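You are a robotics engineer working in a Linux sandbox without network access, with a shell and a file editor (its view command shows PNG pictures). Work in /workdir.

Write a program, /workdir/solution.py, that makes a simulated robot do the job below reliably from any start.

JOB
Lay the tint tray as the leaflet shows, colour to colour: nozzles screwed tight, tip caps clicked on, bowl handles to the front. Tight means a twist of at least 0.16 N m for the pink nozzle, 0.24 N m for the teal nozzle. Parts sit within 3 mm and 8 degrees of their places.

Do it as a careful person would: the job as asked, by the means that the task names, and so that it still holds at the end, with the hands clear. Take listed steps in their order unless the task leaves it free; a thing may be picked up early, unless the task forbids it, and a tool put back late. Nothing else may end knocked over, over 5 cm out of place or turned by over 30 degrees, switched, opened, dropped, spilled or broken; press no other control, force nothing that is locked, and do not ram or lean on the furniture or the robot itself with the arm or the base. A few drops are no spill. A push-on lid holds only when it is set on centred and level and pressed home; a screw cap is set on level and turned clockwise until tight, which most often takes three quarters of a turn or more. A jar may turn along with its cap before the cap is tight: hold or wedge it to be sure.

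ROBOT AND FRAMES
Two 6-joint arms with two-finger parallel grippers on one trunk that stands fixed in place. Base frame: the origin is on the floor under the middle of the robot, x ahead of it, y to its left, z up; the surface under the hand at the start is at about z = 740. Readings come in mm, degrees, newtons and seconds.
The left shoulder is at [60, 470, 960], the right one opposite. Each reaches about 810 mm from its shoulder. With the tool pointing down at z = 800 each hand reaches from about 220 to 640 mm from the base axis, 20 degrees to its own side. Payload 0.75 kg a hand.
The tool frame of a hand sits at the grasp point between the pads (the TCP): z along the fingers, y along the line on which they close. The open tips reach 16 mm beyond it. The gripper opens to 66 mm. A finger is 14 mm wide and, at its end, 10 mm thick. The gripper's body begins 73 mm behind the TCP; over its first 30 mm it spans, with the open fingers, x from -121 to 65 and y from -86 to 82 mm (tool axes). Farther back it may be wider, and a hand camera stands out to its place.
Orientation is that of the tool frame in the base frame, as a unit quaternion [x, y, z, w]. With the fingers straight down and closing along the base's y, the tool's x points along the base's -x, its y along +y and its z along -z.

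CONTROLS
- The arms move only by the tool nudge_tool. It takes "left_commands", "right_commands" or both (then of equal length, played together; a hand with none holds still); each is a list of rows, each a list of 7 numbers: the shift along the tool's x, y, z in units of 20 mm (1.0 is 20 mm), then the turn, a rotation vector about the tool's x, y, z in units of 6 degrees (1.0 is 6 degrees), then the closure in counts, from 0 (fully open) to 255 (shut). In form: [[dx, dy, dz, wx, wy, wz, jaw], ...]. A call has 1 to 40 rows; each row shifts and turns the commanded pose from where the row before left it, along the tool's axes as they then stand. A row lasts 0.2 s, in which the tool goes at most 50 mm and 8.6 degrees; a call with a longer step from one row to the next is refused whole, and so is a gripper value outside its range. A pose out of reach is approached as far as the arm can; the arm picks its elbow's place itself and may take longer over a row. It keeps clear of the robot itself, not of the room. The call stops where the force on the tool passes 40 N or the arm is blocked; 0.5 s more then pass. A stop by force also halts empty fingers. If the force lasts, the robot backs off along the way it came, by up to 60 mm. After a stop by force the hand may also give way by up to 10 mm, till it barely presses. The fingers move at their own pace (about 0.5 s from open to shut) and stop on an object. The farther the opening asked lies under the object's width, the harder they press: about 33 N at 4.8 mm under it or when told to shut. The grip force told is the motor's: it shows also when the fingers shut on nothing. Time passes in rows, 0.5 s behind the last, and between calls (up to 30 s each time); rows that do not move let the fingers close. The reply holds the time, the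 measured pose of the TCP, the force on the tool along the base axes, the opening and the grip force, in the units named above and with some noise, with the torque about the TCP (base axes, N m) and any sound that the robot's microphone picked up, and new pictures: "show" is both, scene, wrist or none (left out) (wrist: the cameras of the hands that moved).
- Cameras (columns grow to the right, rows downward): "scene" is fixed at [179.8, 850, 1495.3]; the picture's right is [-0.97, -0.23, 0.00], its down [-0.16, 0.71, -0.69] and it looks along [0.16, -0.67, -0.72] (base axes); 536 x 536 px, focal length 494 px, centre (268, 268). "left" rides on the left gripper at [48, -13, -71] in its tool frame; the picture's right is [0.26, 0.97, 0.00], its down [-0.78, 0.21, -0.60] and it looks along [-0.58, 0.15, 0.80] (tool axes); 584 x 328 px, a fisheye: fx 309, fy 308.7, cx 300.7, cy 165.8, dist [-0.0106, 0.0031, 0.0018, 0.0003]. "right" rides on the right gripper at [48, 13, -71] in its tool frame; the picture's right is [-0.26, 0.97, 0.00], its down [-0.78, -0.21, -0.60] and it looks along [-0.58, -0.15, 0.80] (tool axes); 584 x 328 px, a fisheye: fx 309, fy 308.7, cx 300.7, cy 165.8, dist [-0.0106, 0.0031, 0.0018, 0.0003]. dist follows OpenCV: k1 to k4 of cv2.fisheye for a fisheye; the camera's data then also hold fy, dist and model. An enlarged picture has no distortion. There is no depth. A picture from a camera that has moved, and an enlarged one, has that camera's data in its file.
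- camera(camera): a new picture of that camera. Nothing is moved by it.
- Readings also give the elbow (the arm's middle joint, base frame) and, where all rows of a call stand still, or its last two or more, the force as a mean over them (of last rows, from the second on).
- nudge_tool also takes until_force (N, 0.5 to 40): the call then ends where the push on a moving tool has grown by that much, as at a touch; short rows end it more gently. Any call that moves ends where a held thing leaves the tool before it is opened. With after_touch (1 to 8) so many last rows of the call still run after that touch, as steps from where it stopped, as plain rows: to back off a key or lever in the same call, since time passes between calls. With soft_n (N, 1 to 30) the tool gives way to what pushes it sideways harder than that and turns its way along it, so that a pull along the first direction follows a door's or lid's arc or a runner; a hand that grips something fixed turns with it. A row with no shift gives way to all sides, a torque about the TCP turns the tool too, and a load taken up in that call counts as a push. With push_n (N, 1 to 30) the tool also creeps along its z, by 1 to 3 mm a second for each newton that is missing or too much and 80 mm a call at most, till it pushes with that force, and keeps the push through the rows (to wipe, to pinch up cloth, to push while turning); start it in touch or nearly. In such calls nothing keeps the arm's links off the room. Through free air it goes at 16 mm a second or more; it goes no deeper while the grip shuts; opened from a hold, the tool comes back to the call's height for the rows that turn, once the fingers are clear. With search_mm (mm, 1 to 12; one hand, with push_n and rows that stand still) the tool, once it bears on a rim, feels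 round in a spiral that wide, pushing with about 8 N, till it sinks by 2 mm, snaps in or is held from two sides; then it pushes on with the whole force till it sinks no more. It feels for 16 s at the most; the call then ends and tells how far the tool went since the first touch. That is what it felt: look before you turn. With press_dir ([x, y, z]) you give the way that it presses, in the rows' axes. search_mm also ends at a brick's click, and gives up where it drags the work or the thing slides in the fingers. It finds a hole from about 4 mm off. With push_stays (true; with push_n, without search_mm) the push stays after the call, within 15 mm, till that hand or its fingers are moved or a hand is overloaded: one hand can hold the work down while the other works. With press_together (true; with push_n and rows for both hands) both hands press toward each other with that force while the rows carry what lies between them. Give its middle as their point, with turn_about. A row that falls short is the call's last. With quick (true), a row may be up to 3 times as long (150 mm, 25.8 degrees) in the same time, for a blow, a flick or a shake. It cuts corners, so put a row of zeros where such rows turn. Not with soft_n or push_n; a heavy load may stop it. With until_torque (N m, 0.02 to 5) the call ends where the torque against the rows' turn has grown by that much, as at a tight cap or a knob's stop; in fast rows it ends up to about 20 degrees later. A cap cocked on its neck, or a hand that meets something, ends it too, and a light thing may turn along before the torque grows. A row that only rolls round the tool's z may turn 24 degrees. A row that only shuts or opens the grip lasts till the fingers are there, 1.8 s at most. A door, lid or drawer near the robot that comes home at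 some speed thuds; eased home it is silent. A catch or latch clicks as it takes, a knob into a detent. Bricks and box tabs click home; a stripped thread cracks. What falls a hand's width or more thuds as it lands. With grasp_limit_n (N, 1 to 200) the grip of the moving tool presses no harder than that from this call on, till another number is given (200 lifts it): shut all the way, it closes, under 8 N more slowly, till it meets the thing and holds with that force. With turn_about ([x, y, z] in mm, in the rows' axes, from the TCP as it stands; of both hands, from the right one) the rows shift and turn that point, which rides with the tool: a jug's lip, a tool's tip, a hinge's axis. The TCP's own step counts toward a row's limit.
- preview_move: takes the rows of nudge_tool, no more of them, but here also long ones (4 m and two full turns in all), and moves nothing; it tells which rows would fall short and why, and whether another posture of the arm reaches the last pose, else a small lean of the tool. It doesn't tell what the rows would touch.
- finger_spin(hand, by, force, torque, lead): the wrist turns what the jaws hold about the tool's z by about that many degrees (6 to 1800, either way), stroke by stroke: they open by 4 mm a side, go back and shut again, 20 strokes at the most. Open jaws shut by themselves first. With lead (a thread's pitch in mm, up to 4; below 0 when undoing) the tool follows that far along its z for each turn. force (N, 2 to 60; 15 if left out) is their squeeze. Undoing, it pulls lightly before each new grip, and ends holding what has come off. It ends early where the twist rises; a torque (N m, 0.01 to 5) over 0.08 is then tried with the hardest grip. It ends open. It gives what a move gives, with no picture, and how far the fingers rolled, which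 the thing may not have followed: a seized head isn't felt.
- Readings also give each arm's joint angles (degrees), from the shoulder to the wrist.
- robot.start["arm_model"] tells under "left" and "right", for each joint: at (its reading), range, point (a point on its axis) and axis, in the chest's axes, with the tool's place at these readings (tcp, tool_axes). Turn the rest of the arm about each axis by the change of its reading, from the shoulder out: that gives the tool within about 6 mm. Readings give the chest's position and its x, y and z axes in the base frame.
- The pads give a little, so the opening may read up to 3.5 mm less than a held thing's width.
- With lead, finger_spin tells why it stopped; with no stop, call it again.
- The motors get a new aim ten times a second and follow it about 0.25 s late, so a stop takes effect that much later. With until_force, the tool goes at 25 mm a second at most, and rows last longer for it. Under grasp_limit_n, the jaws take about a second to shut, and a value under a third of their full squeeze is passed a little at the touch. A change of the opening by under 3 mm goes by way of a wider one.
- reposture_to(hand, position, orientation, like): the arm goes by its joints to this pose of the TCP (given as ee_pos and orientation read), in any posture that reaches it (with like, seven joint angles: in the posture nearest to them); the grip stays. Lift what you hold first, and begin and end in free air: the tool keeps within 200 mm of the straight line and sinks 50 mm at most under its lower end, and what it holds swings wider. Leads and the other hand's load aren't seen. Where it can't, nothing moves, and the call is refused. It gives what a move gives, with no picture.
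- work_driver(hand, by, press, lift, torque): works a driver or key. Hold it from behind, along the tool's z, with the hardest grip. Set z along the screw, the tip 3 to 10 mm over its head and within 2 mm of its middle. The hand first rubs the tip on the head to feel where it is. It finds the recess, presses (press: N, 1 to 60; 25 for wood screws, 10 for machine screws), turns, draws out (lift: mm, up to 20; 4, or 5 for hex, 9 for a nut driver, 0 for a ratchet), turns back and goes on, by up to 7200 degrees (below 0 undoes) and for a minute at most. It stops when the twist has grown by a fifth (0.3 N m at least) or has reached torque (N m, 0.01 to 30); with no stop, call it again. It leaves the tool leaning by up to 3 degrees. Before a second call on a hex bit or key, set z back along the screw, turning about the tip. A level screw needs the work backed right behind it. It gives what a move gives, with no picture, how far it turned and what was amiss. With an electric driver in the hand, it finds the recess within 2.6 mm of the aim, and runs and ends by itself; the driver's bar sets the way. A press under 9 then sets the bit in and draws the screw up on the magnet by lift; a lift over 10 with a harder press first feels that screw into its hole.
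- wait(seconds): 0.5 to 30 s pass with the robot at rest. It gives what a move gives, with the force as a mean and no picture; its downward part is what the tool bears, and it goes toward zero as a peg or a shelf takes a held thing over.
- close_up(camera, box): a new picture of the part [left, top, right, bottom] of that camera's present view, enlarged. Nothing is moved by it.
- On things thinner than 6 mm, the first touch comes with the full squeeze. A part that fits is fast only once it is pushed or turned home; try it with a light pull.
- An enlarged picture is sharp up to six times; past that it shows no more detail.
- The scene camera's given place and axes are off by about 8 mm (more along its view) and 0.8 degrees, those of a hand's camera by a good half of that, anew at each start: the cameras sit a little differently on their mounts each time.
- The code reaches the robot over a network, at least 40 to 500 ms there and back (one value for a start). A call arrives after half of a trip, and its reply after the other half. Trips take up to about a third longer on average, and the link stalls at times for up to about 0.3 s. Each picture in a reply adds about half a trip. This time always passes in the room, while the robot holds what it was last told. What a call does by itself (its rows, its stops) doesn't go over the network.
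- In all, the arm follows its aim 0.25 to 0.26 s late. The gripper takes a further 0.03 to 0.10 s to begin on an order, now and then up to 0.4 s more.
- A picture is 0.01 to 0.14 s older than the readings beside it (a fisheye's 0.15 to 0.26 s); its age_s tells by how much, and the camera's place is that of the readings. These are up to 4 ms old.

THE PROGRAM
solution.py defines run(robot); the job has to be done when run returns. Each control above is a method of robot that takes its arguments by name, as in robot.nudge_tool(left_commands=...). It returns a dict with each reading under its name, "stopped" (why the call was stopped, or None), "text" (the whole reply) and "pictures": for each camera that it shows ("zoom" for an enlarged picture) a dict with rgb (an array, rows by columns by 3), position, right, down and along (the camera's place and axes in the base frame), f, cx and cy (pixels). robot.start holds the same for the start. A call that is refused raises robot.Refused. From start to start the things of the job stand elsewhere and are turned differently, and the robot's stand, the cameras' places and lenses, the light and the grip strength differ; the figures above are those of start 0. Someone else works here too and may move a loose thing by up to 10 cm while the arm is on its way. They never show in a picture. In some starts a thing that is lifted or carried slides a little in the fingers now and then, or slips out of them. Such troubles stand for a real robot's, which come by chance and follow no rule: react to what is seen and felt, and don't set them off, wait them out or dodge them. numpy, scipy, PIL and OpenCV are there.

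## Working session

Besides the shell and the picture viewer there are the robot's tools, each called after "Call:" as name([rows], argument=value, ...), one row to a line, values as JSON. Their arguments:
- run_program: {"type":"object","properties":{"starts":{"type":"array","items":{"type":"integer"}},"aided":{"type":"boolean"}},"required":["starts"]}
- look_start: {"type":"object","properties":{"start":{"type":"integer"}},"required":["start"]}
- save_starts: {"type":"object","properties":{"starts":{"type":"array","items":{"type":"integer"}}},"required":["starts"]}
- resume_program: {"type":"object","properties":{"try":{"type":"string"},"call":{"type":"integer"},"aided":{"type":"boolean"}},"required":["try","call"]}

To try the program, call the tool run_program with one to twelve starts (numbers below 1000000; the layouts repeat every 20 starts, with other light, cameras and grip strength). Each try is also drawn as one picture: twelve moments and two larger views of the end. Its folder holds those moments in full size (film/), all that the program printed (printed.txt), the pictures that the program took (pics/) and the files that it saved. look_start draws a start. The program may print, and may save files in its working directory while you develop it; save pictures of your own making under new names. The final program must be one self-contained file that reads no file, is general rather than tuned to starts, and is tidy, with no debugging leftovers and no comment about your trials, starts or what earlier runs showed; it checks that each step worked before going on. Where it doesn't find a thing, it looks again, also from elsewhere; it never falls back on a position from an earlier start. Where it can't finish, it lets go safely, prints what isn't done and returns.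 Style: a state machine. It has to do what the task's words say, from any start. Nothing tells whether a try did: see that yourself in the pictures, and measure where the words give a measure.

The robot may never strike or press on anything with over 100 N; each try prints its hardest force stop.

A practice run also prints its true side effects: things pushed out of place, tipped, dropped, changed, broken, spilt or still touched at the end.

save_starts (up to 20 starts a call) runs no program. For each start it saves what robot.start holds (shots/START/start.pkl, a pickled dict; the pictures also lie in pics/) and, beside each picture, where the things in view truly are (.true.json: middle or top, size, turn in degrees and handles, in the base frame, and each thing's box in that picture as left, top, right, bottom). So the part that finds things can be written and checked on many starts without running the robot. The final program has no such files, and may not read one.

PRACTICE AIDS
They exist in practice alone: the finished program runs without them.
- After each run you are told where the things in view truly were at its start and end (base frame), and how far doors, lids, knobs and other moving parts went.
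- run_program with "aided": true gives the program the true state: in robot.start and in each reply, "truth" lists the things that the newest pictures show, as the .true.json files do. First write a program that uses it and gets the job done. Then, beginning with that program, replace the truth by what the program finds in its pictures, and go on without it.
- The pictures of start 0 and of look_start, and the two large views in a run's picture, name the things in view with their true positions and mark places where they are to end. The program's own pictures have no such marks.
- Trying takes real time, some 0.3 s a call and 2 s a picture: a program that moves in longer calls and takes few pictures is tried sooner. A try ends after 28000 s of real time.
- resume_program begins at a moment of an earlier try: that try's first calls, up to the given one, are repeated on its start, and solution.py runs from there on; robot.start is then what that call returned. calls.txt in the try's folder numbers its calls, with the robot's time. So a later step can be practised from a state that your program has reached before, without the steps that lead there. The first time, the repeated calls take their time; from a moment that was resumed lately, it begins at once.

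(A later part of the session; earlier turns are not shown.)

View /tmp/b.png

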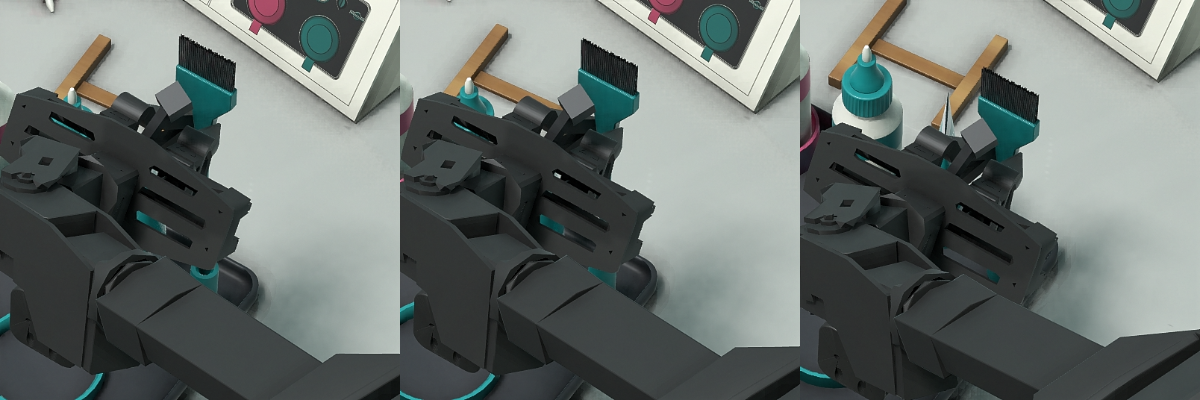

